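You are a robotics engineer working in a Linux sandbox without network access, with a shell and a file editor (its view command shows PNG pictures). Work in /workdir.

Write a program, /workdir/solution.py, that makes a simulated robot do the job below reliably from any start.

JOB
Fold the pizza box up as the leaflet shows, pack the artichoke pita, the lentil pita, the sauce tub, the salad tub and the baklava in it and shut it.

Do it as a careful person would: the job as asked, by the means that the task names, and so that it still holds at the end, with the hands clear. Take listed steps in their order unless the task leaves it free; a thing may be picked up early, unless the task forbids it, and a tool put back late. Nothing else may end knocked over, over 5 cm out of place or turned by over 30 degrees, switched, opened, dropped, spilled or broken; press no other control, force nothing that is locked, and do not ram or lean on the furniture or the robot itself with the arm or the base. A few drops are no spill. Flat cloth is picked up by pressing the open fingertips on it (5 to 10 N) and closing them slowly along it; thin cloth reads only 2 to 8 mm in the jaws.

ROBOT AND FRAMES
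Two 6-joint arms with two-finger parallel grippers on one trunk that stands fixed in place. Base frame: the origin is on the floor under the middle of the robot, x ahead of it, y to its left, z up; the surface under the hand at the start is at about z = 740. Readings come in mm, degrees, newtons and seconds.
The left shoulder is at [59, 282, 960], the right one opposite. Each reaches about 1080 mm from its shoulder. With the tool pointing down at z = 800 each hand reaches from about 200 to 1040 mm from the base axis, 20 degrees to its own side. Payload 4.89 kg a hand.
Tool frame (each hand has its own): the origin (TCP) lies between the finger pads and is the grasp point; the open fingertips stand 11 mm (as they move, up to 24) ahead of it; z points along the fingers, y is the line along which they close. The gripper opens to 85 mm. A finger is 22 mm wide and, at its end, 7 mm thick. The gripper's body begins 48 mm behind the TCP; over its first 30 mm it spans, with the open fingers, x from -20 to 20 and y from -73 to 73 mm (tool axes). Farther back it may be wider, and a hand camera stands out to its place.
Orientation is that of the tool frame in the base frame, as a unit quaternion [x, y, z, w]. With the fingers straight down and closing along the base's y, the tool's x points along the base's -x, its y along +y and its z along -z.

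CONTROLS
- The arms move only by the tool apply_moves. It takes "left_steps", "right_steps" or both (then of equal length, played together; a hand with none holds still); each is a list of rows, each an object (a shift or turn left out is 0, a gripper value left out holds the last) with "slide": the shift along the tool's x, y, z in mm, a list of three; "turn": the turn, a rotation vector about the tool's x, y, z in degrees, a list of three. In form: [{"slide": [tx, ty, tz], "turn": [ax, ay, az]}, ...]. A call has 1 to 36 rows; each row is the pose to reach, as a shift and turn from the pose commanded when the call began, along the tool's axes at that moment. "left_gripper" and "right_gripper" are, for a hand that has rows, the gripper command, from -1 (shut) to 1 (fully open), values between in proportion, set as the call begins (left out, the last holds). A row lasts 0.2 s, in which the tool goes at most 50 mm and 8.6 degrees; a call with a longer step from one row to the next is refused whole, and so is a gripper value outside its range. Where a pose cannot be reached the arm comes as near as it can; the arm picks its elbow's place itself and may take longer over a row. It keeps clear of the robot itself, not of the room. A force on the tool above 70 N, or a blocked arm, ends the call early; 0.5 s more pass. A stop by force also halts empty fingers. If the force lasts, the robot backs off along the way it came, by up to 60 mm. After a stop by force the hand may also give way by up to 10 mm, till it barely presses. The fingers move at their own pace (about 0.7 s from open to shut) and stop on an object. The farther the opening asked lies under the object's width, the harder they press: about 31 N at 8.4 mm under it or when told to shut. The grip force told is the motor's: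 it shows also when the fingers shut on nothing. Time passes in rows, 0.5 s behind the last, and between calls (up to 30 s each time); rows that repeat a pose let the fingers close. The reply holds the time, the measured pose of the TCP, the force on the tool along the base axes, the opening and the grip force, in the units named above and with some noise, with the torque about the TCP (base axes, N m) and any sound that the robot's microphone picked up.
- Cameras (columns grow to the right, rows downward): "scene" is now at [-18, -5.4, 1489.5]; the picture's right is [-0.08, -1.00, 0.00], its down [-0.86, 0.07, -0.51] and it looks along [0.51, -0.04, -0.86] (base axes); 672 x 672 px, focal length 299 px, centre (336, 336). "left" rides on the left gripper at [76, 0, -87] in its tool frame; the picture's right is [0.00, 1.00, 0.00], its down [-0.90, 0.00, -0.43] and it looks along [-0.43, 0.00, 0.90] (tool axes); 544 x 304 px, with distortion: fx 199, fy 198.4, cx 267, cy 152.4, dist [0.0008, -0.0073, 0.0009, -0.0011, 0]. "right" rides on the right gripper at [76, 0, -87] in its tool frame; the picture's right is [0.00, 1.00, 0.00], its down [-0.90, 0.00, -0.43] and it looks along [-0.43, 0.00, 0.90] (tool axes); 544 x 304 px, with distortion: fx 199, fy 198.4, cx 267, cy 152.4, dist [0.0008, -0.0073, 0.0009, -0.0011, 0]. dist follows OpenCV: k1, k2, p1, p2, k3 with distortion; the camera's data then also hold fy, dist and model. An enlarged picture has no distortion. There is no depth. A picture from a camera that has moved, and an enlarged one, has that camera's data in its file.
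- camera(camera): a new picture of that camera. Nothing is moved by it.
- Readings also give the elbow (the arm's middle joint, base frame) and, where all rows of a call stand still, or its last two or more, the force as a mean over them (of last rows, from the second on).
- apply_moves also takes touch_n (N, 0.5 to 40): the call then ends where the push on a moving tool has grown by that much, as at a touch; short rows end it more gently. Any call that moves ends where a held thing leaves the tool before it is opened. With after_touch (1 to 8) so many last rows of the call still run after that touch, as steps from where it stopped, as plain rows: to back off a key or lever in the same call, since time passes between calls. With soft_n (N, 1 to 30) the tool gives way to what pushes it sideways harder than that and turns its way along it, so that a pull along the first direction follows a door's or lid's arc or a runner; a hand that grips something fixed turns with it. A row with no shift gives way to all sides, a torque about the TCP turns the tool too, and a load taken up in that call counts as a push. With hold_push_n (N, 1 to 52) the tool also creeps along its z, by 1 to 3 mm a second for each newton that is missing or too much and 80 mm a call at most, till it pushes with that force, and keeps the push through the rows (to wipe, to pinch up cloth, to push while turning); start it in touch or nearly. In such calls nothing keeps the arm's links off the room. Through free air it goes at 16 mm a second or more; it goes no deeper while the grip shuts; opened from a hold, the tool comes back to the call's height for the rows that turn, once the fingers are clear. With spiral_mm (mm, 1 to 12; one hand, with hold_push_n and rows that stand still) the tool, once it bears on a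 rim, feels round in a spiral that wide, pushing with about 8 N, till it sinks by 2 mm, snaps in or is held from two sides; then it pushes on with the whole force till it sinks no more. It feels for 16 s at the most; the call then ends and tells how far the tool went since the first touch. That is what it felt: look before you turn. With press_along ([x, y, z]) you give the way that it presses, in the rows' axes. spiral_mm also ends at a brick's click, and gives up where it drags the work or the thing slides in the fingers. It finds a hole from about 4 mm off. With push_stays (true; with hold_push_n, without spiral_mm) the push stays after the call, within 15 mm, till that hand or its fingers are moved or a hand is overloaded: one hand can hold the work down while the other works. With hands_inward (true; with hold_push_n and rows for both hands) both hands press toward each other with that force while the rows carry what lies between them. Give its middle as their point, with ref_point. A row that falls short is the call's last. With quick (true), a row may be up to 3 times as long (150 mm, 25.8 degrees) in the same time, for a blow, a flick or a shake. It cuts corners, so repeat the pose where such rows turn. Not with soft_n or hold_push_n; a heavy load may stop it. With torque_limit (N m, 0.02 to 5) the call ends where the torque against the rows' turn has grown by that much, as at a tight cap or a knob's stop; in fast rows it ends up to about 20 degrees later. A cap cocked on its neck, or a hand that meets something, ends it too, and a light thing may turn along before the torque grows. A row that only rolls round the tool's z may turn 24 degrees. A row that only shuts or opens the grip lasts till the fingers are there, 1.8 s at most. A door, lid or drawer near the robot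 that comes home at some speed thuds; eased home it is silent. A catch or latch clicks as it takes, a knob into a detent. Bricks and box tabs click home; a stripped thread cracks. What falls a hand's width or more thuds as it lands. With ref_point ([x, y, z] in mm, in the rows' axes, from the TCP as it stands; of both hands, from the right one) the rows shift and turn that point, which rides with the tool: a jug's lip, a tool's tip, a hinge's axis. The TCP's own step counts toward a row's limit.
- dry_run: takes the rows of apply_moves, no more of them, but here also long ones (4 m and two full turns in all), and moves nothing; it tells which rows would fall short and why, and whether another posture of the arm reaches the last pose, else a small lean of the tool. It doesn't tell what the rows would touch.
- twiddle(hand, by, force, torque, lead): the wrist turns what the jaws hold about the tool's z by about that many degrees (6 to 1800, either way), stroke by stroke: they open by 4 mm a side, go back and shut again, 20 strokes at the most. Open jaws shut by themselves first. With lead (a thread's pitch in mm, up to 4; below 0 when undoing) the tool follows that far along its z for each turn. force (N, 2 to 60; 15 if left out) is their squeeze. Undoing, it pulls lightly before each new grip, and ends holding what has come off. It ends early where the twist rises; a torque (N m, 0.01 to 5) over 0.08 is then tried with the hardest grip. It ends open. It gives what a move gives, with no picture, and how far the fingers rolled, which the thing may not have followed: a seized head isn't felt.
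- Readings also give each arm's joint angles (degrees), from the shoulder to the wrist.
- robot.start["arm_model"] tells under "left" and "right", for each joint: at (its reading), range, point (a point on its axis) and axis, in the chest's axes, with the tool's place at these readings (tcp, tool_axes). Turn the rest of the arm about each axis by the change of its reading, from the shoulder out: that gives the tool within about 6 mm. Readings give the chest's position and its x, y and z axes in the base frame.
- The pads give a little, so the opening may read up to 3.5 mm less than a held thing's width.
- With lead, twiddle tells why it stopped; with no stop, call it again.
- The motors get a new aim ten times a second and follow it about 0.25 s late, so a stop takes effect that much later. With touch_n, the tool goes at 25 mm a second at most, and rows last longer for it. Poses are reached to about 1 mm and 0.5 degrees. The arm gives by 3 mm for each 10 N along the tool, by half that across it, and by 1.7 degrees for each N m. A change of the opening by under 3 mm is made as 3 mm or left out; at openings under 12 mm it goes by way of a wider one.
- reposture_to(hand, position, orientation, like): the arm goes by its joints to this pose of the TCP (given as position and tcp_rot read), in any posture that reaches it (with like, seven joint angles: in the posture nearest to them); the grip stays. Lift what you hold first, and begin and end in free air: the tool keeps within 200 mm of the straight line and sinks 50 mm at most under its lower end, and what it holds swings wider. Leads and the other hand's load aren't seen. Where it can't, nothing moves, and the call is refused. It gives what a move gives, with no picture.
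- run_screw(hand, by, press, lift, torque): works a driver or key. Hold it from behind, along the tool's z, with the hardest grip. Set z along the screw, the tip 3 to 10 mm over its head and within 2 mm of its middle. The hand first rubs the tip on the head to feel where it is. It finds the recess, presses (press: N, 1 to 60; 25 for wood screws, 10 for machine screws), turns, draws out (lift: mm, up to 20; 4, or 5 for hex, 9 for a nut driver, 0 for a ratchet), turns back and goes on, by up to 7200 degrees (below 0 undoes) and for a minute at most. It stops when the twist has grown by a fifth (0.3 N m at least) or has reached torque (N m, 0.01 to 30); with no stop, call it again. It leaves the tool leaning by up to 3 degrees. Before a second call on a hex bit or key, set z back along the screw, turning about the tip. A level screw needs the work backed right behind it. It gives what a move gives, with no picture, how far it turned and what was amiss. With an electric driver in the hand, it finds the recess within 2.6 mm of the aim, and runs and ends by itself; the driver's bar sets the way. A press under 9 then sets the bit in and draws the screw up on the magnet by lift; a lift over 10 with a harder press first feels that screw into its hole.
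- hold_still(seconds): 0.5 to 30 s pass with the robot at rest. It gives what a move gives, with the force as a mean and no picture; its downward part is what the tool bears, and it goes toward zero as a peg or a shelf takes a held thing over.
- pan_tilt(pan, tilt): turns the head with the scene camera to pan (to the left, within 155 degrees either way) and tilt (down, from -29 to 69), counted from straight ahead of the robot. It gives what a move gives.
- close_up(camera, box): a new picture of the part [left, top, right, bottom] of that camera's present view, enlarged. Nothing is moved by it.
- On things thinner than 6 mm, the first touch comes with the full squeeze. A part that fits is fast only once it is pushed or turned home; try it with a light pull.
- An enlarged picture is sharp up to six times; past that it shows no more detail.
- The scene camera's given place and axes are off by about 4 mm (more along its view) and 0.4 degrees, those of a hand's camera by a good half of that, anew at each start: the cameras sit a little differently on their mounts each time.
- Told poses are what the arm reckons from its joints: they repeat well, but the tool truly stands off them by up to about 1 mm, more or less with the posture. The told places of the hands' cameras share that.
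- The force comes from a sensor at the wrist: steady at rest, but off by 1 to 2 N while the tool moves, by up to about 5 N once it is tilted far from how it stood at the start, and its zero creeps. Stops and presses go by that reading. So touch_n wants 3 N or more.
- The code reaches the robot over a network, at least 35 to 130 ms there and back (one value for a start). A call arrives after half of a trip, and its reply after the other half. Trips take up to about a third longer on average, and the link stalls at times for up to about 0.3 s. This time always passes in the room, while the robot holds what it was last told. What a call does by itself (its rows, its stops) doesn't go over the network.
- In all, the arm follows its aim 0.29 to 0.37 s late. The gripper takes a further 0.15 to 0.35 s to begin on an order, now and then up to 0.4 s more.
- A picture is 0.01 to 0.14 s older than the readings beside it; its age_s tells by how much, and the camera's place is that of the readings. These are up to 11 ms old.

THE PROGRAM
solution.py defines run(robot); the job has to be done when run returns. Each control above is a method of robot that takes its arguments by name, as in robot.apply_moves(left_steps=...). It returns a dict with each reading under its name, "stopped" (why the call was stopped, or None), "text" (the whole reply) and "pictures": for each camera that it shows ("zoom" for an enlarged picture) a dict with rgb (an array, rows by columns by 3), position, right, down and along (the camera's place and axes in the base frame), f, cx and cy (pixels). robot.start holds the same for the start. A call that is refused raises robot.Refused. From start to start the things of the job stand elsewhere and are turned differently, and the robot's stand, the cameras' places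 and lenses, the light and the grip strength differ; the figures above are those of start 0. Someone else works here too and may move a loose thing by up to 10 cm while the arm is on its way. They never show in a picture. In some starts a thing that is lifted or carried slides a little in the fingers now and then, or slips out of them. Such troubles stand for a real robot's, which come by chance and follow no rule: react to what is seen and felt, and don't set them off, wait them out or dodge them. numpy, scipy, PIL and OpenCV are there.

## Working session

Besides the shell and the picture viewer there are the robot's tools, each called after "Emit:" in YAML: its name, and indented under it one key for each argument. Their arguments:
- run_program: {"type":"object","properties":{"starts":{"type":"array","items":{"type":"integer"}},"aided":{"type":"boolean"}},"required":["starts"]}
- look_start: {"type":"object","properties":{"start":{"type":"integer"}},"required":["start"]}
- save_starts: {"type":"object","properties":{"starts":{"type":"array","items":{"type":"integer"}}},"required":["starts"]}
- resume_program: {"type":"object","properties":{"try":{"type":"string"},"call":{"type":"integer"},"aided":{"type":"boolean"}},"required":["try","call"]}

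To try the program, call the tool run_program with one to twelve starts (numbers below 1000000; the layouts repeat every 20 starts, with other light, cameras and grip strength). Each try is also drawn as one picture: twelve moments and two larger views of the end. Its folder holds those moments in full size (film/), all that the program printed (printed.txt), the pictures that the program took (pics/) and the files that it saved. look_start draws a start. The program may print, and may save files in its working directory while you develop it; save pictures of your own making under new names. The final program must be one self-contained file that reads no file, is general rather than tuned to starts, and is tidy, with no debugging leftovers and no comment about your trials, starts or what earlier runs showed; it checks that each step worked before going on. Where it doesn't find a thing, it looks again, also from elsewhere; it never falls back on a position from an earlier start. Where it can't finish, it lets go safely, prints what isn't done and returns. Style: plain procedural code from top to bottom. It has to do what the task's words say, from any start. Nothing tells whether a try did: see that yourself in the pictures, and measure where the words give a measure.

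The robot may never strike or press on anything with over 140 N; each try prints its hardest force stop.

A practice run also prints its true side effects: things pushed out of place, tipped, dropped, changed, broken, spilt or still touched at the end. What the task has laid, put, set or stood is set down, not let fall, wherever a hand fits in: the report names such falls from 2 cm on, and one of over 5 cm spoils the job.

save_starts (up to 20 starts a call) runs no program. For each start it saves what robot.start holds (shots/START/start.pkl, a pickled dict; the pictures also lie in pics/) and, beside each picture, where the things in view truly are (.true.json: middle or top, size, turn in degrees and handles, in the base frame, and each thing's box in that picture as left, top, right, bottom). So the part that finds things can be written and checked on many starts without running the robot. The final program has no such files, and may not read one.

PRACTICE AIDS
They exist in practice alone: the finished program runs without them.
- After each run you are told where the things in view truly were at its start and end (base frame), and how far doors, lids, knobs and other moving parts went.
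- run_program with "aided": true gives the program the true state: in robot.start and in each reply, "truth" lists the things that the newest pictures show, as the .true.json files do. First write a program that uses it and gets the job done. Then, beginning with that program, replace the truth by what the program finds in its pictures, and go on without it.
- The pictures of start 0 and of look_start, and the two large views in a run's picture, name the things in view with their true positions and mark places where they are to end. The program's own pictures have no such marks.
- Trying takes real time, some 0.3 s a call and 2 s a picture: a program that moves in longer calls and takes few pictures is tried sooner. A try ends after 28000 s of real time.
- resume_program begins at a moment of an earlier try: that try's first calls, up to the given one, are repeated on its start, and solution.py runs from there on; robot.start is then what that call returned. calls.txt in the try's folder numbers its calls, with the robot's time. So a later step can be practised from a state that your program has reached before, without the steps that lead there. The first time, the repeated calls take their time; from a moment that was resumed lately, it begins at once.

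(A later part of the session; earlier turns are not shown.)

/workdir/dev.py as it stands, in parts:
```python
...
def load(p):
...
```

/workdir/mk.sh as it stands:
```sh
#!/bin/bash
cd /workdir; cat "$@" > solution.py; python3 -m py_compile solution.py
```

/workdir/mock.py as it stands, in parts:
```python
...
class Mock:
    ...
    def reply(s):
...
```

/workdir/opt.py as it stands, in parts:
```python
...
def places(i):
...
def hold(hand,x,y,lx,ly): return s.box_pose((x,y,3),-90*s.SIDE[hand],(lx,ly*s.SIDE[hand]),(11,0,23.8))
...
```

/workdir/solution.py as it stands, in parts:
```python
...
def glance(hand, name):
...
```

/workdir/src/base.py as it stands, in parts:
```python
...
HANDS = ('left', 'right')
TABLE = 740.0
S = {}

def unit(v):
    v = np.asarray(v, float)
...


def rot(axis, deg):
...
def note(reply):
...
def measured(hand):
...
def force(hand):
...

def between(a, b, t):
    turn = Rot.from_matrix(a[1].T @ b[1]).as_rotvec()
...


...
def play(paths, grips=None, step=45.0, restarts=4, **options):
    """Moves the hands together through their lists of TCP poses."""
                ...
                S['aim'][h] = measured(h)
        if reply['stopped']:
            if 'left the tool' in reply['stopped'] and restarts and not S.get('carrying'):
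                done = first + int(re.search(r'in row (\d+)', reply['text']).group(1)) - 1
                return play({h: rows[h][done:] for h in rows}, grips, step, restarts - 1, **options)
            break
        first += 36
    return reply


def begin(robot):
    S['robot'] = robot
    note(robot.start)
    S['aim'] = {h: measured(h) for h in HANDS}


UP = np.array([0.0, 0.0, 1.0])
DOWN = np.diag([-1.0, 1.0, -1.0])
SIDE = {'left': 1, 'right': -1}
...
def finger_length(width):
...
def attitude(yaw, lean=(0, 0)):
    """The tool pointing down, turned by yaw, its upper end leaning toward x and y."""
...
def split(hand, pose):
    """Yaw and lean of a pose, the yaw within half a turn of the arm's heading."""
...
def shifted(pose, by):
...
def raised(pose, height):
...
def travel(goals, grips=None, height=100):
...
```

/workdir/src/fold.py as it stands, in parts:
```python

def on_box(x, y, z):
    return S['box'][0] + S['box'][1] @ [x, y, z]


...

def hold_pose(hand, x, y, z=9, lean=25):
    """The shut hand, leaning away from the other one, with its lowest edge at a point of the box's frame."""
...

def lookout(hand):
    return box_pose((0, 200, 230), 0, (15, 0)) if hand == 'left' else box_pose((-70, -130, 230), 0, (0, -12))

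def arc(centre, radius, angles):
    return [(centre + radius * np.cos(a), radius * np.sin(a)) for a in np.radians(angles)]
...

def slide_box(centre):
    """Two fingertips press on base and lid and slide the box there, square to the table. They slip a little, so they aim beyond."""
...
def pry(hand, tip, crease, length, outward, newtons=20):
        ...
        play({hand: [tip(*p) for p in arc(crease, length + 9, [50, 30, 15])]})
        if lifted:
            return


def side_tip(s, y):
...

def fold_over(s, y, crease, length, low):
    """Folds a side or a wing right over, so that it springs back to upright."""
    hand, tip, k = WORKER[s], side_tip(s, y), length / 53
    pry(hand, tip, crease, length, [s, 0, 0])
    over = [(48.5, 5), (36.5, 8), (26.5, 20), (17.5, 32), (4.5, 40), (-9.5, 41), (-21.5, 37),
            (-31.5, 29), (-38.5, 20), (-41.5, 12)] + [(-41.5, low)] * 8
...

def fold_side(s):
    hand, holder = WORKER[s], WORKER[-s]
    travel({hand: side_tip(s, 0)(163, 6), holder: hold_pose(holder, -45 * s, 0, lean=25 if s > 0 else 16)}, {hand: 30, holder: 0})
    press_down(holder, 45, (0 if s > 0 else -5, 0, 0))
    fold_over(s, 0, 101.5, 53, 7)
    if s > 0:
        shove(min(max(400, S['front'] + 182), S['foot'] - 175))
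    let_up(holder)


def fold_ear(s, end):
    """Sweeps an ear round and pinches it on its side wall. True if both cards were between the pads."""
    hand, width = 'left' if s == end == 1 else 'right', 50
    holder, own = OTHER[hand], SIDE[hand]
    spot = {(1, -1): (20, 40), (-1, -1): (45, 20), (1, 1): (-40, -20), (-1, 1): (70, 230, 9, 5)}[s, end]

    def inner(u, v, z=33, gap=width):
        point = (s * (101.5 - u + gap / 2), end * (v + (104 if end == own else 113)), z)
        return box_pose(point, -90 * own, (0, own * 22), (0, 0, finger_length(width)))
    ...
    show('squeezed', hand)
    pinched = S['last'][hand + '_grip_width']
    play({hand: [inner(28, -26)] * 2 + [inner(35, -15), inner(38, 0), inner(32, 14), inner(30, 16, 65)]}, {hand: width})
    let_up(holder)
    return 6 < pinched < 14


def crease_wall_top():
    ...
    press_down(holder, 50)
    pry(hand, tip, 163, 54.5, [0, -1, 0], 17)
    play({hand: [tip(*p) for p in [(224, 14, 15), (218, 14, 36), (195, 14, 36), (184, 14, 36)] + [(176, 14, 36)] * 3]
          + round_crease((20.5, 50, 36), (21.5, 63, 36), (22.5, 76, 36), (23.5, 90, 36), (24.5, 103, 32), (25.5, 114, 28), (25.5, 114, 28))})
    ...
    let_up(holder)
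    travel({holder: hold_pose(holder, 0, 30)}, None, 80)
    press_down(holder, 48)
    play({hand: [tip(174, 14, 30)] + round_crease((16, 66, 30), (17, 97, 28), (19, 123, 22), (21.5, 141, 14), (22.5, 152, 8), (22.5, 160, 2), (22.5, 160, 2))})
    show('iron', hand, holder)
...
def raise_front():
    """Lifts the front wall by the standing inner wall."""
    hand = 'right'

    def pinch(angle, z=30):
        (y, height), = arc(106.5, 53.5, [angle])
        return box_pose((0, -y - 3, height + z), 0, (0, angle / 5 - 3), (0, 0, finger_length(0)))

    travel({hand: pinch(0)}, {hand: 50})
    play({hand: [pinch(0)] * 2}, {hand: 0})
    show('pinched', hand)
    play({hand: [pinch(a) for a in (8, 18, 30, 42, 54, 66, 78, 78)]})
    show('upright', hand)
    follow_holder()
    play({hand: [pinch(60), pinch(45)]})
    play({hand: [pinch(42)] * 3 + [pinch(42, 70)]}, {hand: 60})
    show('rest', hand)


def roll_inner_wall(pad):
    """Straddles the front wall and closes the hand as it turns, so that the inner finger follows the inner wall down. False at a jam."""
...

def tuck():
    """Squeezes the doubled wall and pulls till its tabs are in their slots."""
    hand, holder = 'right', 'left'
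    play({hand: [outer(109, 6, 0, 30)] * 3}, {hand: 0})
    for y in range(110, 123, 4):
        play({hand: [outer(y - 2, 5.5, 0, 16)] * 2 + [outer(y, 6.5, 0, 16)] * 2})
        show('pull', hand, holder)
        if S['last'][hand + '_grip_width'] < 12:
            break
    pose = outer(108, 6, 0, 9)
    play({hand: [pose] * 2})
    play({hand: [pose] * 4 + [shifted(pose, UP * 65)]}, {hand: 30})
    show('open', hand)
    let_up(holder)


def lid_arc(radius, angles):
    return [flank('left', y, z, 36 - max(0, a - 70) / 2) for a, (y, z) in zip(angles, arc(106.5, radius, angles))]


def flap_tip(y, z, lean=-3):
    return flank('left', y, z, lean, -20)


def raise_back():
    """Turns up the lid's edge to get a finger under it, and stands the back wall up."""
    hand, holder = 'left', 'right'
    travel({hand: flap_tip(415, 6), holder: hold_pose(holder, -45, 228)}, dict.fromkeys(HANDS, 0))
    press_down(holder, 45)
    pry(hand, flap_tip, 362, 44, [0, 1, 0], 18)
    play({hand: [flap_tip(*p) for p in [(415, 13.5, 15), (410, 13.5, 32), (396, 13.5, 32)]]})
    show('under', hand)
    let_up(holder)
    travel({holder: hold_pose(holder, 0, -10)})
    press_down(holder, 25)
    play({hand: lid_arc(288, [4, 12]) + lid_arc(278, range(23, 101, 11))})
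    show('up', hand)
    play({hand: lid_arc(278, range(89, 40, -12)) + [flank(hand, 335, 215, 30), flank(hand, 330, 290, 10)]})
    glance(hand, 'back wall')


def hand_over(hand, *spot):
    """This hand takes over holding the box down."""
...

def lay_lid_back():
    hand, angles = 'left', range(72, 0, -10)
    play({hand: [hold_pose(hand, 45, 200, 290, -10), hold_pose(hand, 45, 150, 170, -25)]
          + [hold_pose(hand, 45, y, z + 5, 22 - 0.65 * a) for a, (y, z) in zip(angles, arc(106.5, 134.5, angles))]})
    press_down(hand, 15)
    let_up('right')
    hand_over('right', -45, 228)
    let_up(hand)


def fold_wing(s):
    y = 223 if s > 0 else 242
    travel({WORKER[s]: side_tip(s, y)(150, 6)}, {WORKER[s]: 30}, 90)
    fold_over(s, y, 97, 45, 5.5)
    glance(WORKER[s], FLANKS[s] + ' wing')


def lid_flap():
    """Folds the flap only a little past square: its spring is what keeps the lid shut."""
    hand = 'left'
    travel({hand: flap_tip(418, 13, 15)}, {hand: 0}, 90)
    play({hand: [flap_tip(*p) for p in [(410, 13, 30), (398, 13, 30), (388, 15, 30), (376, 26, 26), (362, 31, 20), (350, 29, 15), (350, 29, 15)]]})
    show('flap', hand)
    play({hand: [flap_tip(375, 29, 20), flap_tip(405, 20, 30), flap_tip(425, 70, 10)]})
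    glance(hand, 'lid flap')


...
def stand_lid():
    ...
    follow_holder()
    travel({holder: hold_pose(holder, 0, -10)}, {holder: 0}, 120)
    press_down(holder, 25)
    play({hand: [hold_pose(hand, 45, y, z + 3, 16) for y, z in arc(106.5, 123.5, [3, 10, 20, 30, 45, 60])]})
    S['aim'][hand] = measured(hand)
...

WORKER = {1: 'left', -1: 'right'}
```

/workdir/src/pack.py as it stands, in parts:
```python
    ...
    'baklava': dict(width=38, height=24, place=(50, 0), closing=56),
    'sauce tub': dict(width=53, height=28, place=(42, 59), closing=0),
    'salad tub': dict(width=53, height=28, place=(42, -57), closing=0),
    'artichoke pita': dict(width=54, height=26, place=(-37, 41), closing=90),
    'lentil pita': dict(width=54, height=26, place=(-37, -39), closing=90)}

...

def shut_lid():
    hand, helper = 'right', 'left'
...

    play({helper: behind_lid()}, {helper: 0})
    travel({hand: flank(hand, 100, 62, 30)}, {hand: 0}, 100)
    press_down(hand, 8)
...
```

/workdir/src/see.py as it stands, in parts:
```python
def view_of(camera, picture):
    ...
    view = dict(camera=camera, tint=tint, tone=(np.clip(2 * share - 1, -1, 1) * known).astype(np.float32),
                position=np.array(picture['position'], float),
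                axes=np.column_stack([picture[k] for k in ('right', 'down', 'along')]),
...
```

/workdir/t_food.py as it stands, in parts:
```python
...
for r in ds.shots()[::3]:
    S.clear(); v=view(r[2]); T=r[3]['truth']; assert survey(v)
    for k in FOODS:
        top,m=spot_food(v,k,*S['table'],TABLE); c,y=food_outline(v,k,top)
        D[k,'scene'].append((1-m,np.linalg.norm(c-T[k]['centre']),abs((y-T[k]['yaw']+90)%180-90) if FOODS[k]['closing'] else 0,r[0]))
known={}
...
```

```bash
cd /workdir && python3 - <<'E'
s=open('src/base.py').read()
s=s.replace('''def unit(v):''','''class Trouble(Exception):
    """A move was stopped by force, or the box is not to be seen."""


def unit(v):''',1)
a=s.index("        if reply['stopped']:\n            if 'left the tool'"); b=s.index("        first += 36")
s=s[:a]+'''        if reply['stopped']:
            if 'left the tool' not in reply['stopped'] and 'as much as was asked' not in reply['stopped']:
                raise Trouble(reply['stopped'])
            if 'left the tool' in reply['stopped'] and restarts and not S.get('carried'):
                done = first + int(re.search(r'in row (\\d+)', reply['text']).group(1)) - 1
                return play({h: rows[h][done:] for h in rows}, grips, step, restarts - 1, **options)
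            break
'''+s[b:]
s=s.replace('''def between(a, b, t):''','''def opening(hand):
    return S['last'][hand + '_grip_width']


def between(a, b, t):''',1)
s=s.replace('''    S['robot'] = robot
    note(robot.start)
''','''    S.clear()
    S.update(robot=robot, folds={}, foods={}, holder=None, carried=None)
    note(robot.start)
''')
open('src/base.py','w').write(s)
E
cat > src/find.py <<'E'


PITA = [(-48, -26), (-49, -20), (-45, -7), (-37, 7), (-26, 18), (-13, 25), (0, 27)]
PITA += [(-x, y) for x, y in PITA[-2::-1]]
TUB = [(26.5 * np.cos(a), 26.5 * np.sin(a)) for a in np.arange(16) * np.pi / -8]
RHOMBUS = [(-34, 0), (0, 23), (34, 0), (0, -23)]
# lines: the ways along which the jaws may close; place: x, y and that way in the box; colours: of label and body.
FOODS = {
    'artichoke pita': dict(outline=PITA, height=26, width=54, grip=50.7, lines=[90], place=(29, 61, 104),
                           label=15.5, colours=[(-0.26, 0.16, 0), (0.32, -0.14, 0.95)]),
    'lentil pita': dict(outline=PITA, height=26, width=54, grip=50.7, lines=[90], place=(47, -8, 54),
                        label=15.5, colours=[(1.2, -0.03, -0.6), (0.75, 0.32, 0.2)]),
    'sauce tub': dict(outline=TUB, height=28, width=53, grip=49.5, lines=range(0, 180, 15), place=(2, -55, -11),
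                      label=17, colours=[(1.37, 0.26, -0.3), (0.43, 0.03, 0.85)]),
    'salad tub': dict(outline=TUB, height=28, width=53, grip=49.5, lines=range(0, 180, 15), place=(-55, -25, 101),
                      label=17, colours=[(-0.03, 0.5, -0.17), (0.27, 0.42, -0.03)]),
    'baklava': dict(outline=RHOMBUS, height=24, width=38, grip=35.3, lines=[56, -56], place=(-52, 43, 87),
                    label=8, colours=[(0.53, 0.77, 0.08), (0.86, 0.72, 0.17)])}


def rim(outline, spacing=4):
    """Points along a clockwise outline, and its outward normals there."""
    corners = np.array([(x, y, 0.0) for x, y in outline])
    spots = []
    for corner, side in zip(corners, np.roll(corners, -1, 0) - corners):
        count = max(1, int(np.linalg.norm(side) / spacing))
        spots += [(corner + side * (k + 0.5) / count, unit(np.cross(UP, side))) for k in range(count)]
    return [np.array(column) for column in zip(*spots)]


def food_rim(name):
    centre, yaw = S['foods'][name]
    return centre + rim(FOODS[name]['outline'])[0] @ rot(UP, yaw).T


def plan_view(view, low, high, z, step):
    """The view's tint and tone as seen from above on a level plane, and the points of the cells."""
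    x, y = np.meshgrid(np.arange(low[0], high[0], step), np.arange(low[1], high[1], step), indexing='ij')
    points = np.dstack([x, y, np.full(x.shape, z)]).astype(float)
    pixels = project(view, points)
    return sample(view['tint'], pixels), sample(view['tone'], pixels), points


def opened(mask, size):
    return cv2.morphologyEx(np.uint8(mask), cv2.MORPH_OPEN, np.ones(size, np.uint8)) > 0


def largest(mask):
    count, labels, stats, _ = cv2.connectedComponentsWithStats(np.uint8(mask))
    return labels == (1 + stats[1:, cv2.CC_STAT_AREA].argmax() if count > 1 else -1)


def survey(view):
    """Finds the green table and the foot of the leaflet on it. Gives a guess at the blank's place, or None."""
    tint, tone, points = plan_view(view, (100, -800), (1400, 1100), TABLE, 3)
    x, y = points[..., 0], points[..., 1]
    green = opened(tone < -0.5, (5, 5))
    green &= largest(cv2.dilate(np.uint8(green), np.ones((25, 25), np.uint8)))
    if green.sum() < 8000:
        return None
    (front, right), (back, left) = np.percentile(points[green][:, :2], (0.3, 99.7), axis=0)
    table = (x > front) & (x < back) & (y > right) & (y < left)
    blank = largest(opened(table & (tone > 0.5), (5, 5)))
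    white = (tint[..., 0] > 0.1) & (tint[..., 1] < 0.05) & (tint[..., 2] > 0.15)
    leaflet = opened(table & white & (x > front + 250) & (y > right + 150), (1, 37))
    if blank.sum() < 9000 or not leaflet.any():
        return None
    S['table'] = np.array([front * 1.03, right]), np.array([back, left])
    S['front'], S['foot'] = front * 1.03, x[leaflet].min() - 10
    return climb([view], box_shape, dict(x=x[blank].mean(), y=y[blank].mean() - 80, yaw=0), dict(x=32, y=32, yaw=12))


def spot_food(view, name, low, high, floor):
    """How well label and body of a food match at best within these bounds, and the middle of its top there."""
    food = FOODS[name]
    tint, tone, points = plan_view(view, np.subtract(low, 26), np.add(high, 26), floor + food['height'], 1.5)
    radius = np.hypot(*np.mgrid[-17:18, -17:18]) * 1.5
    zones = radius < food['label'] - 1, (radius > food['label'] + 1.5) & (radius < food['label'] + 8.5)
    match = 1 if floor > TABLE else np.minimum(1, 0.3 + 4 * cv2.blur(np.float32(tone < -0.5), (61, 61)))
    for colour, zone in zip(food['colours'], zones):
        scatter = np.float32([0.12 + 0.09 * abs(colour[0]), 0.08 + 0.16 * abs(colour[1]), 0.6])
        apart = (((tint - np.float32(colour)) / scatter) ** 2).sum(-1)
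        match = match * cv2.filter2D(1 / (1 + apart / 4) ** 2, -1, np.float32(zone / zone.sum()))
    match, points = match[17:-17, 17:-17], points[17:-17, 17:-17]
    best = np.unravel_index(match.argmax(), match.shape)
    return np.sqrt(match[best]), points[best]


def food_outline(view, name, top):
    """The middle and the turn at which the food's outline lies on the strongest edges."""
    food, best = FOODS[name], (-1, top, 0)
    shifts = np.array([(x, y, 0) for x in np.arange(-3, 4, 1.5) for y in np.arange(-3, 4, 1.5)])
    outline = rim(food['outline'])
    for yaw in [0] if food['outline'] is TUB else range(0, 360, 3):
        points, normals = (part @ rot(UP, yaw).T for part in outline)
        if food['outline'] is not TUB:
            facing = ((view['position'] - top - points) * normals).sum(1) > 0
            points[:, 2] = np.where(facing, 3 - food['height'], -3)
        inner, outer = (sample(view['tint'], project(view, top + points + shifts[:, None] + normals * d)) for d in (-2, 2))
        edges = np.sqrt(np.minimum(np.linalg.norm((inner - outer) * [1, 1, 0.5], axis=-1), 0.45)).mean(1)
        if edges.max() > best[0]:
            best = edges.max(), top + shifts[edges.argmax()], yaw
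    return best[1] - UP * food['height'] / 2, best[2]


def in_box(point):
    return np.abs((point - S['box'][0]) @ S['box'][1])[:2].max() < 100


def see_food(view, name, least=0.3):
    """Notes where the view shows this food, on the table or in the box. True if it does."""
    middle = S['box'][0][:2]
    found = [spot_food(view, name, *S['table'], TABLE), spot_food(view, name, middle - 95, middle + 95, TABLE + 3)]
    match, top = max((found[0][0] * (not in_box(found[0][1])), found[0][1]), found[1], key=lambda spot: spot[0])
    if match > least:
        S['foods'][name] = food_outline(view, name, top)
    log('see', name, view['camera'], '%.2f' % match, food_error(name) if match > least else 'NO')
    return match > least
E
cat > src/look.py <<'E'


def on_box(x, y, z):
    return S['box'][0] + S['box'][1] @ [x, y, z]


def box_yaw():
    return np.degrees(np.arctan2(S['box'][1][1, 0], S['box'][1][0, 0]))


def box_pose(point, yaw, lean=(0, 0), spot=(0, 0, 0)):
    """The TCP pose that puts a spot of the tool at a point of the box's frame."""
    r = S['box'][1] @ attitude(yaw, lean)
    return on_box(*point) - r @ np.array(spot, float), r


def box_guess():
    return dict(S['folds'], x=S['box'][0][0], y=S['box'][0][1], yaw=box_yaw())


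def adopt(guess):
    S['box'] = np.array([guess['x'], guess['y'], TABLE]), rot(UP, guess['yaw'])
    S['folds'].update({name: guess[name] for name in PANELS if name in guess})


def angle(name):
    return S['folds'].get(name, 0)


def fit_box(views, creases=()):
    """Notes the box's place and its angles, of which these creases' are in doubt. True if that fits the views."""
    guess = climb(views, box_shape, box_guess(), dict(x=16, y=16, yaw=4), 3)
    for name in creases:
        expected = guess.get(name, 0)
        guess[name] = max([expected, *range(-42, 115, 6)],
                          key=lambda a: overlap(views, box_shape({**guess, name: a})) - 2 * abs(a - expected))
    guess = climb(views, box_shape, guess, dict(x=4, y=4, yaw=1), 2)
    spreads = {name: 10 if name in creases else 2 for name in guess if name in PANELS}
    guess, fit = refine(views, box_shape, guess, dict(spreads, x=10, y=10, yaw=3))
    if fit > 0.6:
        adopt(guess)
    log_fit(views, guess, fit, creases)
    return fit > 0.6


def lookout(hand):
    return box_pose((0, 200, 230), 0, (15, 0)) if hand == 'left' else box_pose((-70, -130, 230), 0, (0, -12))


def views_from(poses):
    """Takes the hands up and, wide open, to these poses, and gives what their cameras see."""
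    low = [hand for hand in poses if S['aim'][hand][0][2] < TABLE + 95]
    if low:
        play({hand: [raised(S['aim'][hand], 100)] for hand in low})
    travel(poses, dict.fromkeys(poses, 85))
    return [snap(hand) for hand in poses]


def look(*creases):
    """Looks at the box with both hands. If it isn't as expected, looks again from higher up and with the head."""
    S['holder'] = None
    S['views'] = views_from({hand: lookout(hand) for hand in HANDS})
    if fit_box(S['views'], creases):
        return
    S['views'] = views_from({hand: shifted(lookout(hand), UP * 80) for hand in HANDS})
    if not fit_box(S['views'] + [snap('scene')], 2 * [*creases, *S['folds']]):
        raise Trouble('the box is not to be made out')


def find_blank():
    """Finds the table and the blank, and on the blank's outline how the cameras sit on their mounts."""
    S['mounts'] = {}
    scene = snap('scene')
    guess = survey(scene)
    if guess is None:
        travel({hand: (np.array([520, 560 * SIDE[hand], TABLE + 380]), DOWN) for hand in HANDS})
        note(S['robot'].pan_tilt(pan=10, tilt=55))
        return False
    adopt(guess)
    views = views_from({'left': box_pose((50, 270, 220), -90), 'right': box_pose((0, -160, 220), 90)})
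    views += views_from({hand: lookout(hand) for hand in HANDS})
    errors = {(camera, k): (2 if k < 3 else 0.2) * (2 if camera == 'scene' else 1)
              for camera in (*HANDS, 'scene') for k in range(6)}
    guess = climb(views, box_shape, guess, dict(x=8, y=8, yaw=2), 3)
    guess, fit = refine([*views, scene], box_shape, guess, dict(errors, x=10, y=10, yaw=3), (10, 8, 6, 4, 3, 3, 3))
    log_fit(views, guess, fit, ())
    log('mounts', *[np.round([guess[c, k] * (10 if k > 2 else 1) for k in range(6)], 1) for c in (*HANDS, 'scene')])
    if fit < 0.6:
        return False
    adopt(guess)
    S['mounts'] = {key: guess[key] for key in errors}
    S['views'] = [remounted(view, guess) for view in (scene, *views)]
    return survey(S['views'][0]) is not None


def find_food(name):
    """Looks for a food with the right hand from where it is, then from above the table and the box."""
    (front, right), (x, y, _) = S['table'][0], S['box'][0]
    spots = [(front + 180, right + 170), (min(front + 400, 860), right + 170), (x, y - 90), (front + 100, y - 150)]
    for spot in spots:
        if see_food(views_from({'right': (np.array([*spot, TABLE + 210]), DOWN)})[0], name):
            return True
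    return False


def find_foods():
    """Notes where the foods are: from the last views, else by a search."""
    for name in FOODS:
        if not any(see_food(view, name, 0.36) for view in S['views']) and not find_food(name):
            return False
    return True
E
python3 - <<'E'
s=open('/workdir/src/fold.py').read()
a=s.index('def on_box'); b=s.index('def hold_pose')
s=s[:a]+"WORKER = {1: 'left', -1: 'right'}\n\n\n"+s[b:]
s=s[:s.rindex("\n\nWORKER = ")]
a=s.index('def lookout'); b=s.index('def arc(')
s=s[:a]+s[b:]
def swap(a,b):
    global s
    assert s.count(a)==1,(a,s.count(a)); s=s.replace(a,b)
def cut(a,b,new):
    global s
    i=s.index(a); j=s.index(b,i) if b else len(s); s=s[:i]+new+s[j:]
cut('def slide_box','def pry','''def hold(hand, newtons, *spot):
    """This hand comes down on the box and holds it."""
    travel({hand: hold_pose(hand, *spot)}, {hand: 0}, 120)
    press_down(hand, newtons, (-5, 0, 0) if hand == 'left' and spot[0] > 0 else (0, 0, 0))


def slide_box(x, room):
    """Slides the box square to the table, to x and with its middle that far from the food. True if it gets there.
    A fingertip presses on the base and one on the lid. They slip a little, so they aim beyond."""
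    rims = np.vstack([food_rim(name) for name in FOODS])
    y = min(rims[:, 1].max(initial=S['table'][0][1] + 150, where=np.abs(rims[:, 0] - x) < 120) + room, S['table'][1][1] + room - 578)
    spots, place = {'left': (50, 320), 'right': (-15, -50)}, np.array([x, y, TABLE])
    log('place', place, S['front'], S['foot'], S['table'])
    for _ in range(4):
        start = S['box']
        if np.abs(start[0] - place).max() < 8 and abs(box_yaw()) < 3:
            return True
        goal = place + np.clip((place - start[0]) * 0.3, -6, 6), rot(UP, np.clip(-0.4 * box_yaw(), -6, 6))
        travel({hand: hold_pose(hand, *spots[hand]) for hand in HANDS}, dict.fromkeys(HANDS, 0))
        paths = {hand: [] for hand in HANDS}
        for t in (0, 0, 0, 0.25, 0.5, 0.75, 1, 1):
            S['box'] = between(start, goal, t)
            S['box'][0][1] = max(S['box'][0][1], between(start, goal, min(1, 2 * t))[0][1])
            for hand in HANDS:
                paths[hand].append(hold_pose(hand, *spots[hand], -4))
        S['box'] = between(start, goal, 0.8)
        play(paths, step=15)
        show('slid', *HANDS)
        let_up(*HANDS)
        look()
    return False


def square_blank():
    """Leaves room for a hand between the blank and the leaflet, and between it and the food."""
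    return slide_box(S['foot'] - 210, 260)


def bring_to_food():
    """With the front folded, the box moves up to the food so that all of its lid lies on the table."""
    for name in FOODS:
        see_food(S['views'][1], name, 0.4)
    return slide_box(max(min(520, S['foot'] - 200), S['front'] + 165), 153)


def shove(nearest, farthest):
    """The hand that holds the box down slides it toward or away from the robot, into this range."""
    follow_holder()
    hand, x = S['holder'][0], S['box'][0][0]
    by = min(max(x, nearest), farthest) - x
    if abs(by) > 6:
        press_down(hand, 16)
        pose = S['aim'][hand]
        play({hand: [shifted(pose, [by + 2 * np.sign(by), 0, 0])] * 2 + [shifted(pose, [by, 0, 0])]}, step=9,
             hold_push_n=16, press_along=(pose[1].T @ -UP).tolist(), push_stays=True)
        follow_holder()
        show('shoved', hand)
        press_down(hand, 45)
    return abs(by) > 6


''')
swap('''        if lifted:
            return
''','''        if lifted:
            return
    raise Trouble('an edge of the card does not lift')
''')
swap('''def fold_over(s, y, crease, length, low):''','''def fold_over(name, s, y, crease, length, low):''')
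swap('''    pry(hand, tip, crease, length, [s, 0, 0])
''','''    if angle(name) < 20:
        pry(hand, tip, crease, length, [s, 0, 0])
''')
cut('def fold_side','def fold_ear','''def fold_side(s):
    hand, holder, name = WORKER[s], WORKER[-s], FLANKS[s] + ' side'
    ears = [f'{FLANKS[s]} {end} ear' for end in ENDS.values()]
    S['doubts'] = [name, *ears]
    if s > 0 and S['box'][0][0] > S['foot'] - 195 and not square_blank():
        return False
    travel({hand: side_tip(s, 0)(163, 6), holder: hold_pose(holder, -45 * s, 0, lean=25 if s > 0 else 16)}, {hand: 30, holder: 0})
    press_down(holder, 45, (0 if s > 0 else -5, 0, 0))
    fold_over(name, s, 0, 101.5, 53, 7)
    if s > 0:
        shove(max(400, S['front'] + 182), S['foot'] - 175)
    let_up(holder)
    S['folds'].update({name: 83}, **dict.fromkeys(ears, -35))
    look(*S['doubts'])
    return angle(name) > 72


''')
swap('''"""Sweeps an ear round and pinches it on its side wall. True if both cards were between the pads."""
''','''"""Sweeps an ear round and pinches it on its side wall, with both cards between the pads."""
    name = f'{FLANKS[s]} {ENDS[end]} ear'
    S['doubts'] = [name]
''')
swap("pinched = S['last'][hand + '_grip_width']","pinched = opening(hand)")
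swap('''    return 6 < pinched < 14
''','''    S['folds'][name] = 90
    look(name)
    return 6 < pinched < 14 and angle(name) > 60
''')
swap('''    pry(hand, tip, 163, 54.5, [0, -1, 0], 17)
''','''    if angle('wall top') + angle('inner wall') < 25:
        pry(hand, tip, 163, 54.5, [0, -1, 0], 17)
''')
swap('''    travel({holder: hold_pose(holder, 0, 30)}, None, 80)
    press_down(holder, 48)
''','''    hold(holder, 48, 0, 30)
''')
swap('''    hand = 'right'

    def pinch(angle, z=30):
        (y, height), = arc(106.5, 53.5, [angle])
        return box_pose((0, -y - 3, height + z), 0, (0, angle / 5 - 3), (0, 0, finger_length(0)))

    travel(''','''    hand = 'right'

    def pinch(rise, z=30):
        (y, height), = arc(106.5, 53.5, [rise])
        return box_pose((0, -y - 3, height + z), 0, (0, rise / 5 - 3), (0, 0, finger_length(0)))

    S['doubts'] = ['front wall', 'wall top', 'inner wall']
    crease_wall_top()
    S['folds'].update({'wall top': 65, 'inner wall': 22})
    travel(''')
swap('''    show('pinched', hand)
''','''    show('pinched', hand)
    if not 1.5 < opening(hand) < 8:
        raise Trouble('the inner wall is not between the pads')
''')
swap('''    show('rest', hand)
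''','''    show('rest', hand)
    S['folds'].update({'front wall': 31, 'wall top': 48, 'inner wall': 18})
    return True
''')
cut('def tuck','def lid_arc','''def tuck():
    """Squeezes the doubled wall and pulls till its tabs are in their slots. True if it is then thin enough."""
    hand = 'right'
    play({hand: [outer(109, 6, 0, 30)] * 3}, {hand: 0})
    for y in range(110, 123, 4):
        play({hand: [outer(y - 2, 5.5, 0, 16)] * 2 + [outer(y, 6.5, 0, 16)] * 2})
        show('pull', hand, 'left')
        if opening(hand) < 12:
            break
    pose, thin = outer(108, 6, 0, 9), 6 < opening(hand) < 12
    play({hand: [pose] * 2})
    play({hand: [pose] * 4 + [shifted(pose, UP * 65)]}, {hand: 30})
    show('open', hand)
    return thin


def lock_front():
    if not S['holder']:
        travel({'right': outer(200, 70, 20, 36)}, {'right': 60})
        hold('left', 48, 0, 30)
    if not (any(roll_inner_wall(pad) for pad in (113.5, 115.5, 117.5)) and tuck()):
        raise Trouble('the inner wall jams')
    let_up('left')
    S['folds'].update({'front wall': 90, 'wall top': 81, 'inner wall': 98, 'far side': 90, 'near side': 90})
    look('front wall')
    return angle('front wall') > 82


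''')
swap('''    travel({hand: flap_tip(415, 6), holder: hold_pose(holder, -45, 228)}, dict.fromkeys(HANDS, 0))
    press_down(holder, 45)
    pry(hand, flap_tip, 362, 44, [0, 1, 0], 18)
''','''    S['doubts'] = ['back wall', 'lid flap']
    travel({hand: flap_tip(415, 6), holder: hold_pose(holder, -45, 228)}, dict.fromkeys(HANDS, 0))
    press_down(holder, 45)
    if angle('lid flap') < 20:
        pry(hand, flap_tip, 362, 44, [0, 1, 0], 18)
''')
swap('''    travel({holder: hold_pose(holder, 0, -10)})
    press_down(holder, 25)
''','''    hold(holder, 25, 0, -10)
''')
cut("    glance(hand, 'back wall')\n\n\ndef hand_over",'def lay_lid_back','''    S['folds'].update({'back wall': 43, 'lid': 0, 'lid flap': 29})
    return fit_box([snap(hand)], ['back wall']) and angle('back wall') > 25


def peek(*creases):
    """The left hand looks along the lid while the right one holds it down."""
    follow_holder()
    if not fit_box(views_from({'left': flank('left', 380, 190, 0)}), creases):
        raise Trouble('the lid is not to be made out')


''')
cut('def lay_lid_back','def lid_flap','''def lay_lid_back():
    """Lays the lid on the table, where its wings and its flap can be creased. The right hand keeps it there."""
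    hand, angles = 'left', range(72, 0, -10)
    if not S['holder']:
        hold('right', 25, 0, -10)
        travel({hand: hold_pose(hand, 45, 200, 290, -10)}, {hand: 0})
    play({hand: [hold_pose(hand, 45, 200, 290, -10), hold_pose(hand, 45, 150, 170, -25)]
          + [hold_pose(hand, 45, y, z + 5, 22 - 0.65 * a) for a, (y, z) in zip(angles, arc(106.5, 134.5, angles))]})
    press_down(hand, 15)
    let_up('right')
    hold('right', 45, -45, 228)
    let_up(hand)
    S['folds'].update({'back wall': 0, 'lid': 0})


def fold_wing(s):
    hand, name, y = WORKER[s], FLANKS[s] + ' wing', 223 if s > 0 else 242
    travel({hand: side_tip(s, y)(150, 6)}, {hand: 30}, 90)
    fold_over(name, s, y, 97, 45, 5.5)
    S['folds'][name] = 93


''')
swap("    glance(hand, 'lid flap')\n","    S['folds']['lid flap'] = 57\n")
swap("def lid_flap","def fold_flap")
swap('''    travel({holder: hold_pose(holder, 0, -10)}, {holder: 0}, 120)
    press_down(holder, 25)
''','''    hold(holder, 25, 0, -10)
''')
swap("    glance(hand, 'back wall')\n","")
s=s.rstrip('\n')+'''
    S['folds'].update({'back wall': 26, 'lid': 2})


def fold_lid_edges():
    """The wings must lean a little inward, or they would land on the side walls."""
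    S['doubts'] = ['back wall', 'far wing', 'near wing', 'lid flap']
    lay_lid_back()
    if angle('far wing') < 88:
        if shove(0, S['foot'] - 190):
            peek()
        fold_wing(1)
    shove(min(470, S['foot'] - 125), np.inf)
    peek('far wing')
    if angle('lid flap') < 45:
        fold_flap()
    follow_holder()
    hold('left', 45, 45, 250, 9, 16)
    let_up('right')
    if angle('near wing') < 88:
        fold_wing(-1)
    stand_lid()
    look(*S['doubts'])
    return min(angle('far wing'), angle('near wing')) >= 88 and angle('lid flap') >= 45 and angle('back wall') > 12
'''
open('/workdir/src/fold.py','w').write(s)

s=open('/workdir/src/pack.py').read()
shut=s[s.index('def shut_lid'):]
shut=shut.replace("angle","gape").replace("    play({helper: behind_lid()}, {helper: 0})\n","    S['doubts'] = ['back wall', 'lid', 'lid flap']\n    play({helper: behind_lid()}, {helper: 0})\n")
shut=shut.rstrip('\n')+'''
    S['folds'].update({'back wall': 89, 'lid': 91, 'lid flap': 88})
    look(*S['doubts'], 'back wall', 'lid')
    return angle('back wall') > 80 and angle('back wall') + angle('lid') > 175 and angle('lid flap') > 75
'''
open('/workdir/src/pack.py','w').write('''

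RIGHT_ARM = np.array([60, -420])


def near_turn(turn, to):
    return to + (turn - to + 90) % 180 - 90


def obstacles(name):
    """Points on the rims of the other foods, and on the box's walls."""
    walls = rim([(-103, -105), (-103, 105), (103, 105), (103, -105)], 8)[0]
    return np.vstack([food_rim(other) for other in FOODS if other != name]), S['box'][0] + walls @ S['box'][1].T


def grasp_line(name, centre):
    """The way of closing that leaves the fingers most room, and that room beside the food."""
    def room(line):
        low, high = (np.abs((points - centre) @ rot(UP, line)) - [FOODS[name]['width'] / 2, 0, 0] for points in obstacles(name))
        return min(np.maximum(low[:, 0] - 8, 2 * (low[:, 1] - 11)).min(), np.maximum(high[:, 0] - 27, 2 * (high[:, 1] - 14)).min())

    lines = S['foods'][name][1] + np.array(FOODS[name]['lines'])
    line = max(lines, key=lambda a: min(room(a), 20) - abs(near_turn(a - 90, 45) - 45) / 45)
    return line, room(line)


def grasp_pose(name, centre, line):
    """The hand leans a little toward its arm where the food is nearly out of reach."""
    out, food = centre[:2] - RIGHT_ARM, FOODS[name]
    r = attitude(near_turn(line - 90, 45), -unit(out) * np.clip((np.linalg.norm(out) - 905) / 3.2, 0, 5))
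    return centre + UP * (4.5 - food['height'] / 2) - r[:, 2] * finger_length(food['width']), r


def nudge(name):
    """A fingertip on the food slides it to where the hand can take it."""
    hand, (centre, _), (low, high) = 'right', S['foods'][name], S['table']
    reach = np.linalg.norm(centre[:2] - RIGHT_ARM)

    def worth(goal):
        edge = min(*(goal[:2] - low), *(high - goal[:2])) - 35
        clear = min(np.linalg.norm(np.vstack(obstacles(name))[:, :2] - p[:2], axis=1).min() for p in (goal, (goal + centre) / 2))
        return min(grasp_line(name, goal)[1], 15, edge, 900 - np.linalg.norm(goal[:2] - RIGHT_ARM)) + min(clear, 55) / 2

    goals = [centre + rot(UP, a)[:, 0] * far for far in (20, 40, 70) for a in range(0, 360, 30)]
    way = max((goal for goal in goals if in_box(goal) == in_box(centre)), key=worth) - centre
    r = attitude(45, unit(RIGHT_ARM - centre[:2]) * np.clip((reach - 880) / 3, 0, 40))
    pose = centre + UP * (FOODS[name]['height'] / 2 + 9) - r[:, 2] * finger_length(0), r
    travel({hand: pose}, {hand: 0}, 110)
    play({hand: [pose] * 8 + [shifted(pose, way)] * 2}, step=6, hold_push_n=4, press_along=(r.T @ -UP).tolist())
    show('nudged', hand)
    let_up(hand)
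    S['foods'][name] = centre + way, S['foods'][name][1]


def hover(name):
    """Goes over a food till a picture from there shows it where the hand is. False if it has to be sought anew."""
    hand = 'right'
    for _ in range(5):
        centre, yaw = S['foods'][name]
        line, room = grasp_line(name, centre)
        pose, far = grasp_pose(name, centre, line), np.linalg.norm(centre[:2] - RIGHT_ARM) > 920
        within = np.append(RIGHT_ARM + unit(centre[:2] - RIGHT_ARM) * 860, pose[0][2]) if far else pose[0]
        travel({hand: (within + UP * 75, pose[1])}, {hand: FOODS[name]['width'] + 2 * np.clip(room - 4, 4, 12)})
        view = snap(hand)
        if not see_food(view, name):
            return False
        for other in FOODS:
            if other != name:
                see_food(view, other, 0.45)
        if np.linalg.norm(S['foods'][name][0] - centre) < 4 and abs(near_turn(S['foods'][name][1] - yaw, 0)) < 10:
            if room > 2 and not far:
                return True
            nudge(name)
    return False


def holding(name):
    return S['last']['right_gripper_force'] > 1 and abs(opening('right') - FOODS[name]['width']) < 8


def pick(name):
    hand, food, (centre, _) = 'right', FOODS[name], S['foods'][name]
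    line = grasp_line(name, centre)[0]
    pose = grasp_pose(name, centre, line)
    play({hand: [shifted(pose, UP * 60), shifted(pose, UP * 32)]})
    play({hand: [pose]}, touch_n=5)
    match, top = spot_food(snap(hand), name, centre[:2] - 20, centre[:2] + 20, centre[2] - food['height'] / 2 + 0.1)
    log('between', '%.2f' % match, top - centre)
    if match < 0.22 or np.linalg.norm((top - centre)[:2]) > 9 or S['aim'][hand][0][2] > pose[0][2] + 10:
        play({hand: [shifted(pose, UP * 75)]})
        return
    play({hand: [pose] * 3}, {hand: food['width'] + 5})
    play({hand: [pose] * 3}, {hand: food['grip']})
    show('grip', hand)
    S['carried'] = name, split(hand, pose)[0] - line, pose
    play({hand: [shifted(pose, UP * 75)]})
    show('lifted', hand)


def set_down(pose):
    """Lowers what the right hand carries till it touches, and lets go."""
    hand, name = 'right', S['carried'][0]
    if holding(name):
        travel({hand: shifted(pose, UP * 30)})
        show('over', hand)
    if holding(name):
        play({hand: [shifted(pose, -UP * 3)]}, touch_n=3)
        show('down', hand)
    S['carried'] = None
    play({hand: [S['aim'][hand]] * 3 + [raised(S['aim'][hand], 115)]}, {hand: FOODS[name]['width'] + 7})


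def put(name):
    x, y, line = FOODS[name]['place']
    yaw = line + S['carried'][1]
    set_down(box_pose((x, y, 7.5 + finger_length(FOODS[name]['width'])), yaw if FOODS[name]['outline'] is PITA else near_turn(yaw, 45)))


def packed(name):
    centre = S['foods'][name][0]
    return np.linalg.norm((centre - on_box(*FOODS[name]['place'][:2], 0))[:2]) < 13


def pack(name):
    """Takes a food to its place in the box, and again from where it lies if it moves away or slips."""
    S['doubts'] = []
    play({'left': [behind_lid()[0]]}, {'left': 0})
    for _ in range(7):
        if hover(name):
            if packed(name):
                return True
            pick(name)
        if S['carried']:
            put(name)
        if not see_food(snap('right'), name) and not find_food(name):
            return False
        if packed(name):
            return True
    return False


def check_packing():
    look('back wall')
    for name in FOODS:
        seen = any(see_food(view, name) for view in S['views']) or find_food(name)
        if not seen or not (packed(name) or pack(name)):
            return False
    return True


'''+shut)
open('/workdir/src/main.py','w').write('''

STEPS = [('finding the blank', find_blank),
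         ('finding the food', find_foods),
         ('laying the blank square', square_blank),
         ('folding up the far side', fold_side, 1),
         ('folding up the near side', fold_side, -1),
         ('folding in the far front ear', fold_ear, 1, -1),
         ('folding in the near front ear', fold_ear, -1, -1),
         ('raising the front wall', raise_front),
         ('rolling the inner wall into its slots', lock_front),
         ('moving the box up to the food', bring_to_food),
         ('folding in the far back ear', fold_ear, 1, 1),
         ('folding in the near back ear', fold_ear, -1, 1),
         ('raising the back wall', raise_back),
         ('folding the wings and the flap of the lid', fold_lid_edges),
         *[('packing the ' + name, pack, name) for name in FOODS],
         ('checking that all is packed', check_packing),
         ('shutting the lid', shut_lid)]


def withdraw():
    """Sets a carried food back, lets go of the card and lifts both hands clear."""
    if S['carried']:
        set_down(S['carried'][2])
    S['aim'] = {hand: measured(hand) for hand in HANDS}
    pinching = {hand: opening(hand) + 20 for hand in HANDS if 1.5 < opening(hand) < 40 and S['last'][hand + '_gripper_force'] > 12}
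    play({hand: [S['aim'][hand]] * 3 + [raised(S['aim'][hand], 150)] for hand in HANDS}, pinching, step=20)
    S['holder'] = None


def attempt(step, *arguments):
    """Does a step till its check passes. After trouble the hands let go and the box is looked at anew."""
    troubled = False
    for _ in range(4):
        try:
            if troubled:
                withdraw()
                if 'box' in S:
                    look(*S.get('doubts', []))
            troubled = False
            if step(*arguments):
                return True
            log('CHECK FAILED')
        except (Trouble, S['robot'].Refused) as trouble:
            print('Trouble:', trouble)
            log('TROUBLE', trouble)
            troubled = True
    return False


def run(robot):
    begin(robot)
    for k, (_, *step) in enumerate(STEPS):
        if not attempt(*step):
            print('Not done:', '; '.join(what for what, *_ in STEPS[k:]))
            try:
                withdraw()
            except (Trouble, robot.Refused) as trouble:
                print('The hands could not be lifted clear:', trouble)
            return
    print('The box is folded, packed and shut.')
''')
E
cat > src/dbg.py <<'E'


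import json, pickle, traceback, os
np.set_printoptions(precision=1, suppress=True, linewidth=200)
TN = {'right side': 'far side', 'left side': 'near side', 'right back ear': 'far back ear', 'left back ear': 'near back ear', 'right front ear': 'far front ear',
      'left front ear': 'near front ear', 'right lid wing': 'far wing', 'left lid wing': 'near wing'}
DBG = {'truth': {}, 'n': 0, 'mock': False}


def abbr(k):
    return {'far wing': 'fW', 'near wing': 'nW'}.get(k) or ''.join(w[0] for w in k.split())


def true_angles(t):
    return {TN.get(k[10:], k[10:]): v['now'] for k, v in t.items() if k.startswith('pizza box ') and 'now' in v}


def log(*a):
    if not DBG['mock']:
        with open('log.txt', 'a') as f:
            print(re.sub(r'\[ +', '[', re.sub(' +', ' ', ' '.join(map(str, a)))), file=f)


def show(tag, *hands):
    r = S['last']
    c, B = S['box']
    t = DBG.get('now', {})
    b = t.get('pizza box')
    log(tag, *['%s%s F%s w%.0f/%.0f' % (h[0], B.T @ (measured(h)[0] - c), B.T @ force(h), r[h + '_grip_width'], r[h + '_gripper_force']) for h in hands],
        ' '.join('%s=%.0f' % (abbr(k), v) for k, v in sorted(true_angles(t).items()) if abs(v) > 1.5 and (k in S.get('doubts', []) or abs(v - angle(k)) > 5)),
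        'err %d,%d,%.0f' % (*(c - b['centre'])[:2], box_yaw() - b['yaw']) if b else '')


def log_fit(views, guess, fit, creases):
    t = DBG['truth']
    b, true = t.get('pizza box'), true_angles(t)
    if not DBG['mock']:
        json.dump({'guess': {k: float(v) for k, v in guess.items() if isinstance(k, str)}, 'mounts': [[*k, v] for k, v in S['mounts'].items()], 'truth': t,
                   'before': {k: float(v) for k, v in DBG.get('before', {}).items()}, 'creases': list(creases), 'cams': [v['camera'] for v in views]}, open('fit_%d.json' % DBG['n'], 'w'))
    log('fit#%d q%.2f box %.0f,%.0f,%.1f' % (DBG['n'], fit, guess['x'], guess['y'], guess['yaw']),
        'err %.1f,%.1f,%.1f' % (guess['x'] - b['centre'][0], guess['y'] - b['centre'][1], guess['yaw'] - b['yaw']) if b else '',
        *['%s=%.0f' % (abbr(k), guess[k]) + ('(%.0f)' % true[k] if k in true else '') for k in PANELS if k in guess and (k in creases or abs(guess[k] - true.get(k, guess[k])) > 5)])


def food_error(name):
    c, yaw = S['foods'][name]
    t = DBG['truth'].get(name)
    return '%s y%d' % (c.round(), yaw) + (' err %s %d' % (c - t['centre'], near_turn(yaw - t['yaw'], 0) if 'tub' not in name else 0) if t else '')


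class Counted:
    def __init__(self, robot):
        self.r = robot

    def __getattr__(self, k):
        v = getattr(self.r, k)
        if not callable(v) or k == 'Refused':
            return v

        def f(**a):
            DBG['n'] += 1
            r = v(**a)
            t = r.get('truth') or []
            DBG['now'] = {x['name']: x for x in (t['things'] if isinstance(t, dict) else t)}
            DBG['truth'].update(DBG['now'])
            if k == 'camera' and 'box' in S:
                DBG['before'] = box_guess()
                if not DBG['mock']:
                    json.dump({'truth': DBG['now']}, open('truth_%d.json' % DBG['n'], 'w'))
            elif k == 'camera' and not DBG['mock']:
                json.dump({'truth': DBG['now']}, open('truth_%d.json' % DBG['n'], 'w'))
            extra = [l for l in r['text'].split('\n') if not re.match(r'(time_s|stops so far|left joints allow|right joints allow|left_|right_|chest |head pan|Picture|picture|$)', l)]
            if extra and k not in ('camera', 'close_up') and 'as much as was asked' not in extra[0]:
                log('  #%d' % DBG['n'], ' | '.join(extra)[:300].replace('; the commanded pose is now the measured one', ''))
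            return r
        return f


def staged(robot, resume=None, until=None):
    DBG.update(mock=type(robot).__name__ == 'Mock', n=0, truth={})
    begin(Counted(robot))
    first = 0
    if resume:
        st, first = pickle.load(open('/workdir/runs/%s/state_%d.pkl' % resume, 'rb'))
        DBG['n'] = resume[1]
        S.update(st)
    for k, (what, *step) in list(enumerate(STEPS))[first:until]:
        if DBG['mock']:
            robot.tag = what
        log('==', k, what, 'call', DBG['n'], 't%.0f' % S['last']['time_s'])
        try:
            ok = attempt(*step)
        except Exception:
            if DBG['mock']:
                raise
            log('EXC', traceback.format_exc()[-900:])
            return
        if not ok:
            log('GAVE UP')
            print('Not done:', what)
            withdraw()
            return
        if not DBG['mock']:
            st = {k: v for k, v in S.items() if k != 'robot'}
            st['last'] = {k: v for k, v in S['last'].items() if k != 'pictures'}
            if k not in (0, 8):
                st['views'] = []
            pickle.dump((st, k + 1), open('state_%d.pkl' % DBG['n'], 'wb'))
    log('== end at call', DBG['n'], 't%.0f' % S['last']['time_s'])
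E
cat > src/e1.py <<'E'


def run(robot):
    staged(robot, None, None)
E
cat > b.sh <<'E'
#!/bin/bash
cd /workdir; ./mk.sh src/base.py src/model.py src/see.py src/find.py src/look.py src/fold.py src/pack.py src/main.py src/dbg.py src/e1.py
E
cat > lg.sh <<'E'
#!/bin/bash
# lg.sh rundir from-step to-step [sed]
cd /workdir; sed -n "/^== ${2:-0} /,/^== ${3:-end} /p" runs/$1/log.txt | sed -E "${4:-}" | cut -c1-200
E
cat > chk.py <<'E'
import sys, mock, importlib, collections, json, numpy as np
from multiprocessing import Pool
sol=importlib.import_module('solution'); S=sol.S
E=json.load(open('/workdir/edges.json')); P=json.load(open('/workdir/places.json'))
def one(i):
    m=mock.Mock(i); b=m.th['pizza box']; pl={}
    def survey(v):
        e=E[str(i)]; S['front']=e['front']; S['foot']=2*P[str(i)][0][0]-e['front']+34
        S['table']=np.array([e['front'],e['left']-940]),np.array([e['front']+600,e['left']]); return dict(x=b['centre'][0],y=b['centre'][1],yaw=b['yaw'])
    def see_food(v,name,least=0):
        if name not in S['foods']: S['foods'][name]=np.array(m.th[name]['centre'],float),m.th[name]['yaw']
        return True
    real_put=sol.put
    def put(name):
        real_put(name); x,y,l=sol.FOODS[name]['place']; S['foods'][name]=sol.on_box(x,y,16),l-sol.FOODS[name]['lines'][0]
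    def log(*a):
        if a[0]=='place': pl['p']=a[1]; pl.setdefault('all',[]).append(a[1][:2].round())
    def fit_box(v,c=()):
        if 'p' in pl: S['box']=pl.pop('p'),np.eye(3)
        return True
    def opening(h): return {4:8,0:9 if 'rolling' in m.tag else 3}.get(round(m.w[h]),m.w[h])
    real_pry=sol.pry
    def pry(*a):
        try: real_pry(*a)
        except sol.Trouble: pass
    sol.force=lambda h: np.array([0,0,0.]) 
    over=dict(snap=lambda c:{'camera':c},survey=survey,see_food=see_food,put=put,log=log,fit_box=fit_box,opening=opening,climb=lambda v,s,g,*a:g,
              refine=lambda v,s,g,sp,*a:({**dict.fromkeys(sp,0),**g},1),remounted=lambda v,g:v,holding=lambda n:True,spot_food=lambda v,n,*a:(1,S['foods'][n][0]),
              pry=lambda hand,tip,crease,length,*a:sol.play({hand:[tip(crease+length+8,-1),tip(crease+length-3,-1)]+[tip(*p) for p in sol.arc(crease,length,[20,40,58,30])]}))
    old={k:getattr(sol,k) for k in over}; sol.__dict__.update(over)
    try: sol.run(m)
    finally: sol.__dict__.update(old)
    return i,m.t,m.worst,pl['all']
if __name__=='__main__':
    T=collections.defaultdict(list)
    res=Pool(2).map(one,list(map(int,sys.argv[1:] or range(20))))
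    for i,t,w,pl in res:
        for k,(d,what,n) in w.items():
            if k[1]=='arms' and d>5 and all(x.startswith(('pad','link','fol')) for x in what.split('/')): continue
            T[k].append((d,i,what,n))
    print('t',round(res[0][1]),'place diffs',[(i,(np.array(pl)-P[str(i)])[:,1].round().tolist()) for i,_,_,pl in res if np.abs((np.array(pl)-P[str(i)])[:,1]).max()>8])
    for k,v in T.items():
        v.sort(); print(*k,'|',' '.join('%d:%.0f'%(i,d) for d,i,_,_ in v[:7]),'|',v[0][2],'#%d'%v[0][3])
E
./b.sh && time python3 chk.py 1 2>&1 | tail -30
```

```text
t 428 place diffs []
real	0m3.630s
user	0m3.483s
sys	0m0.141s
```

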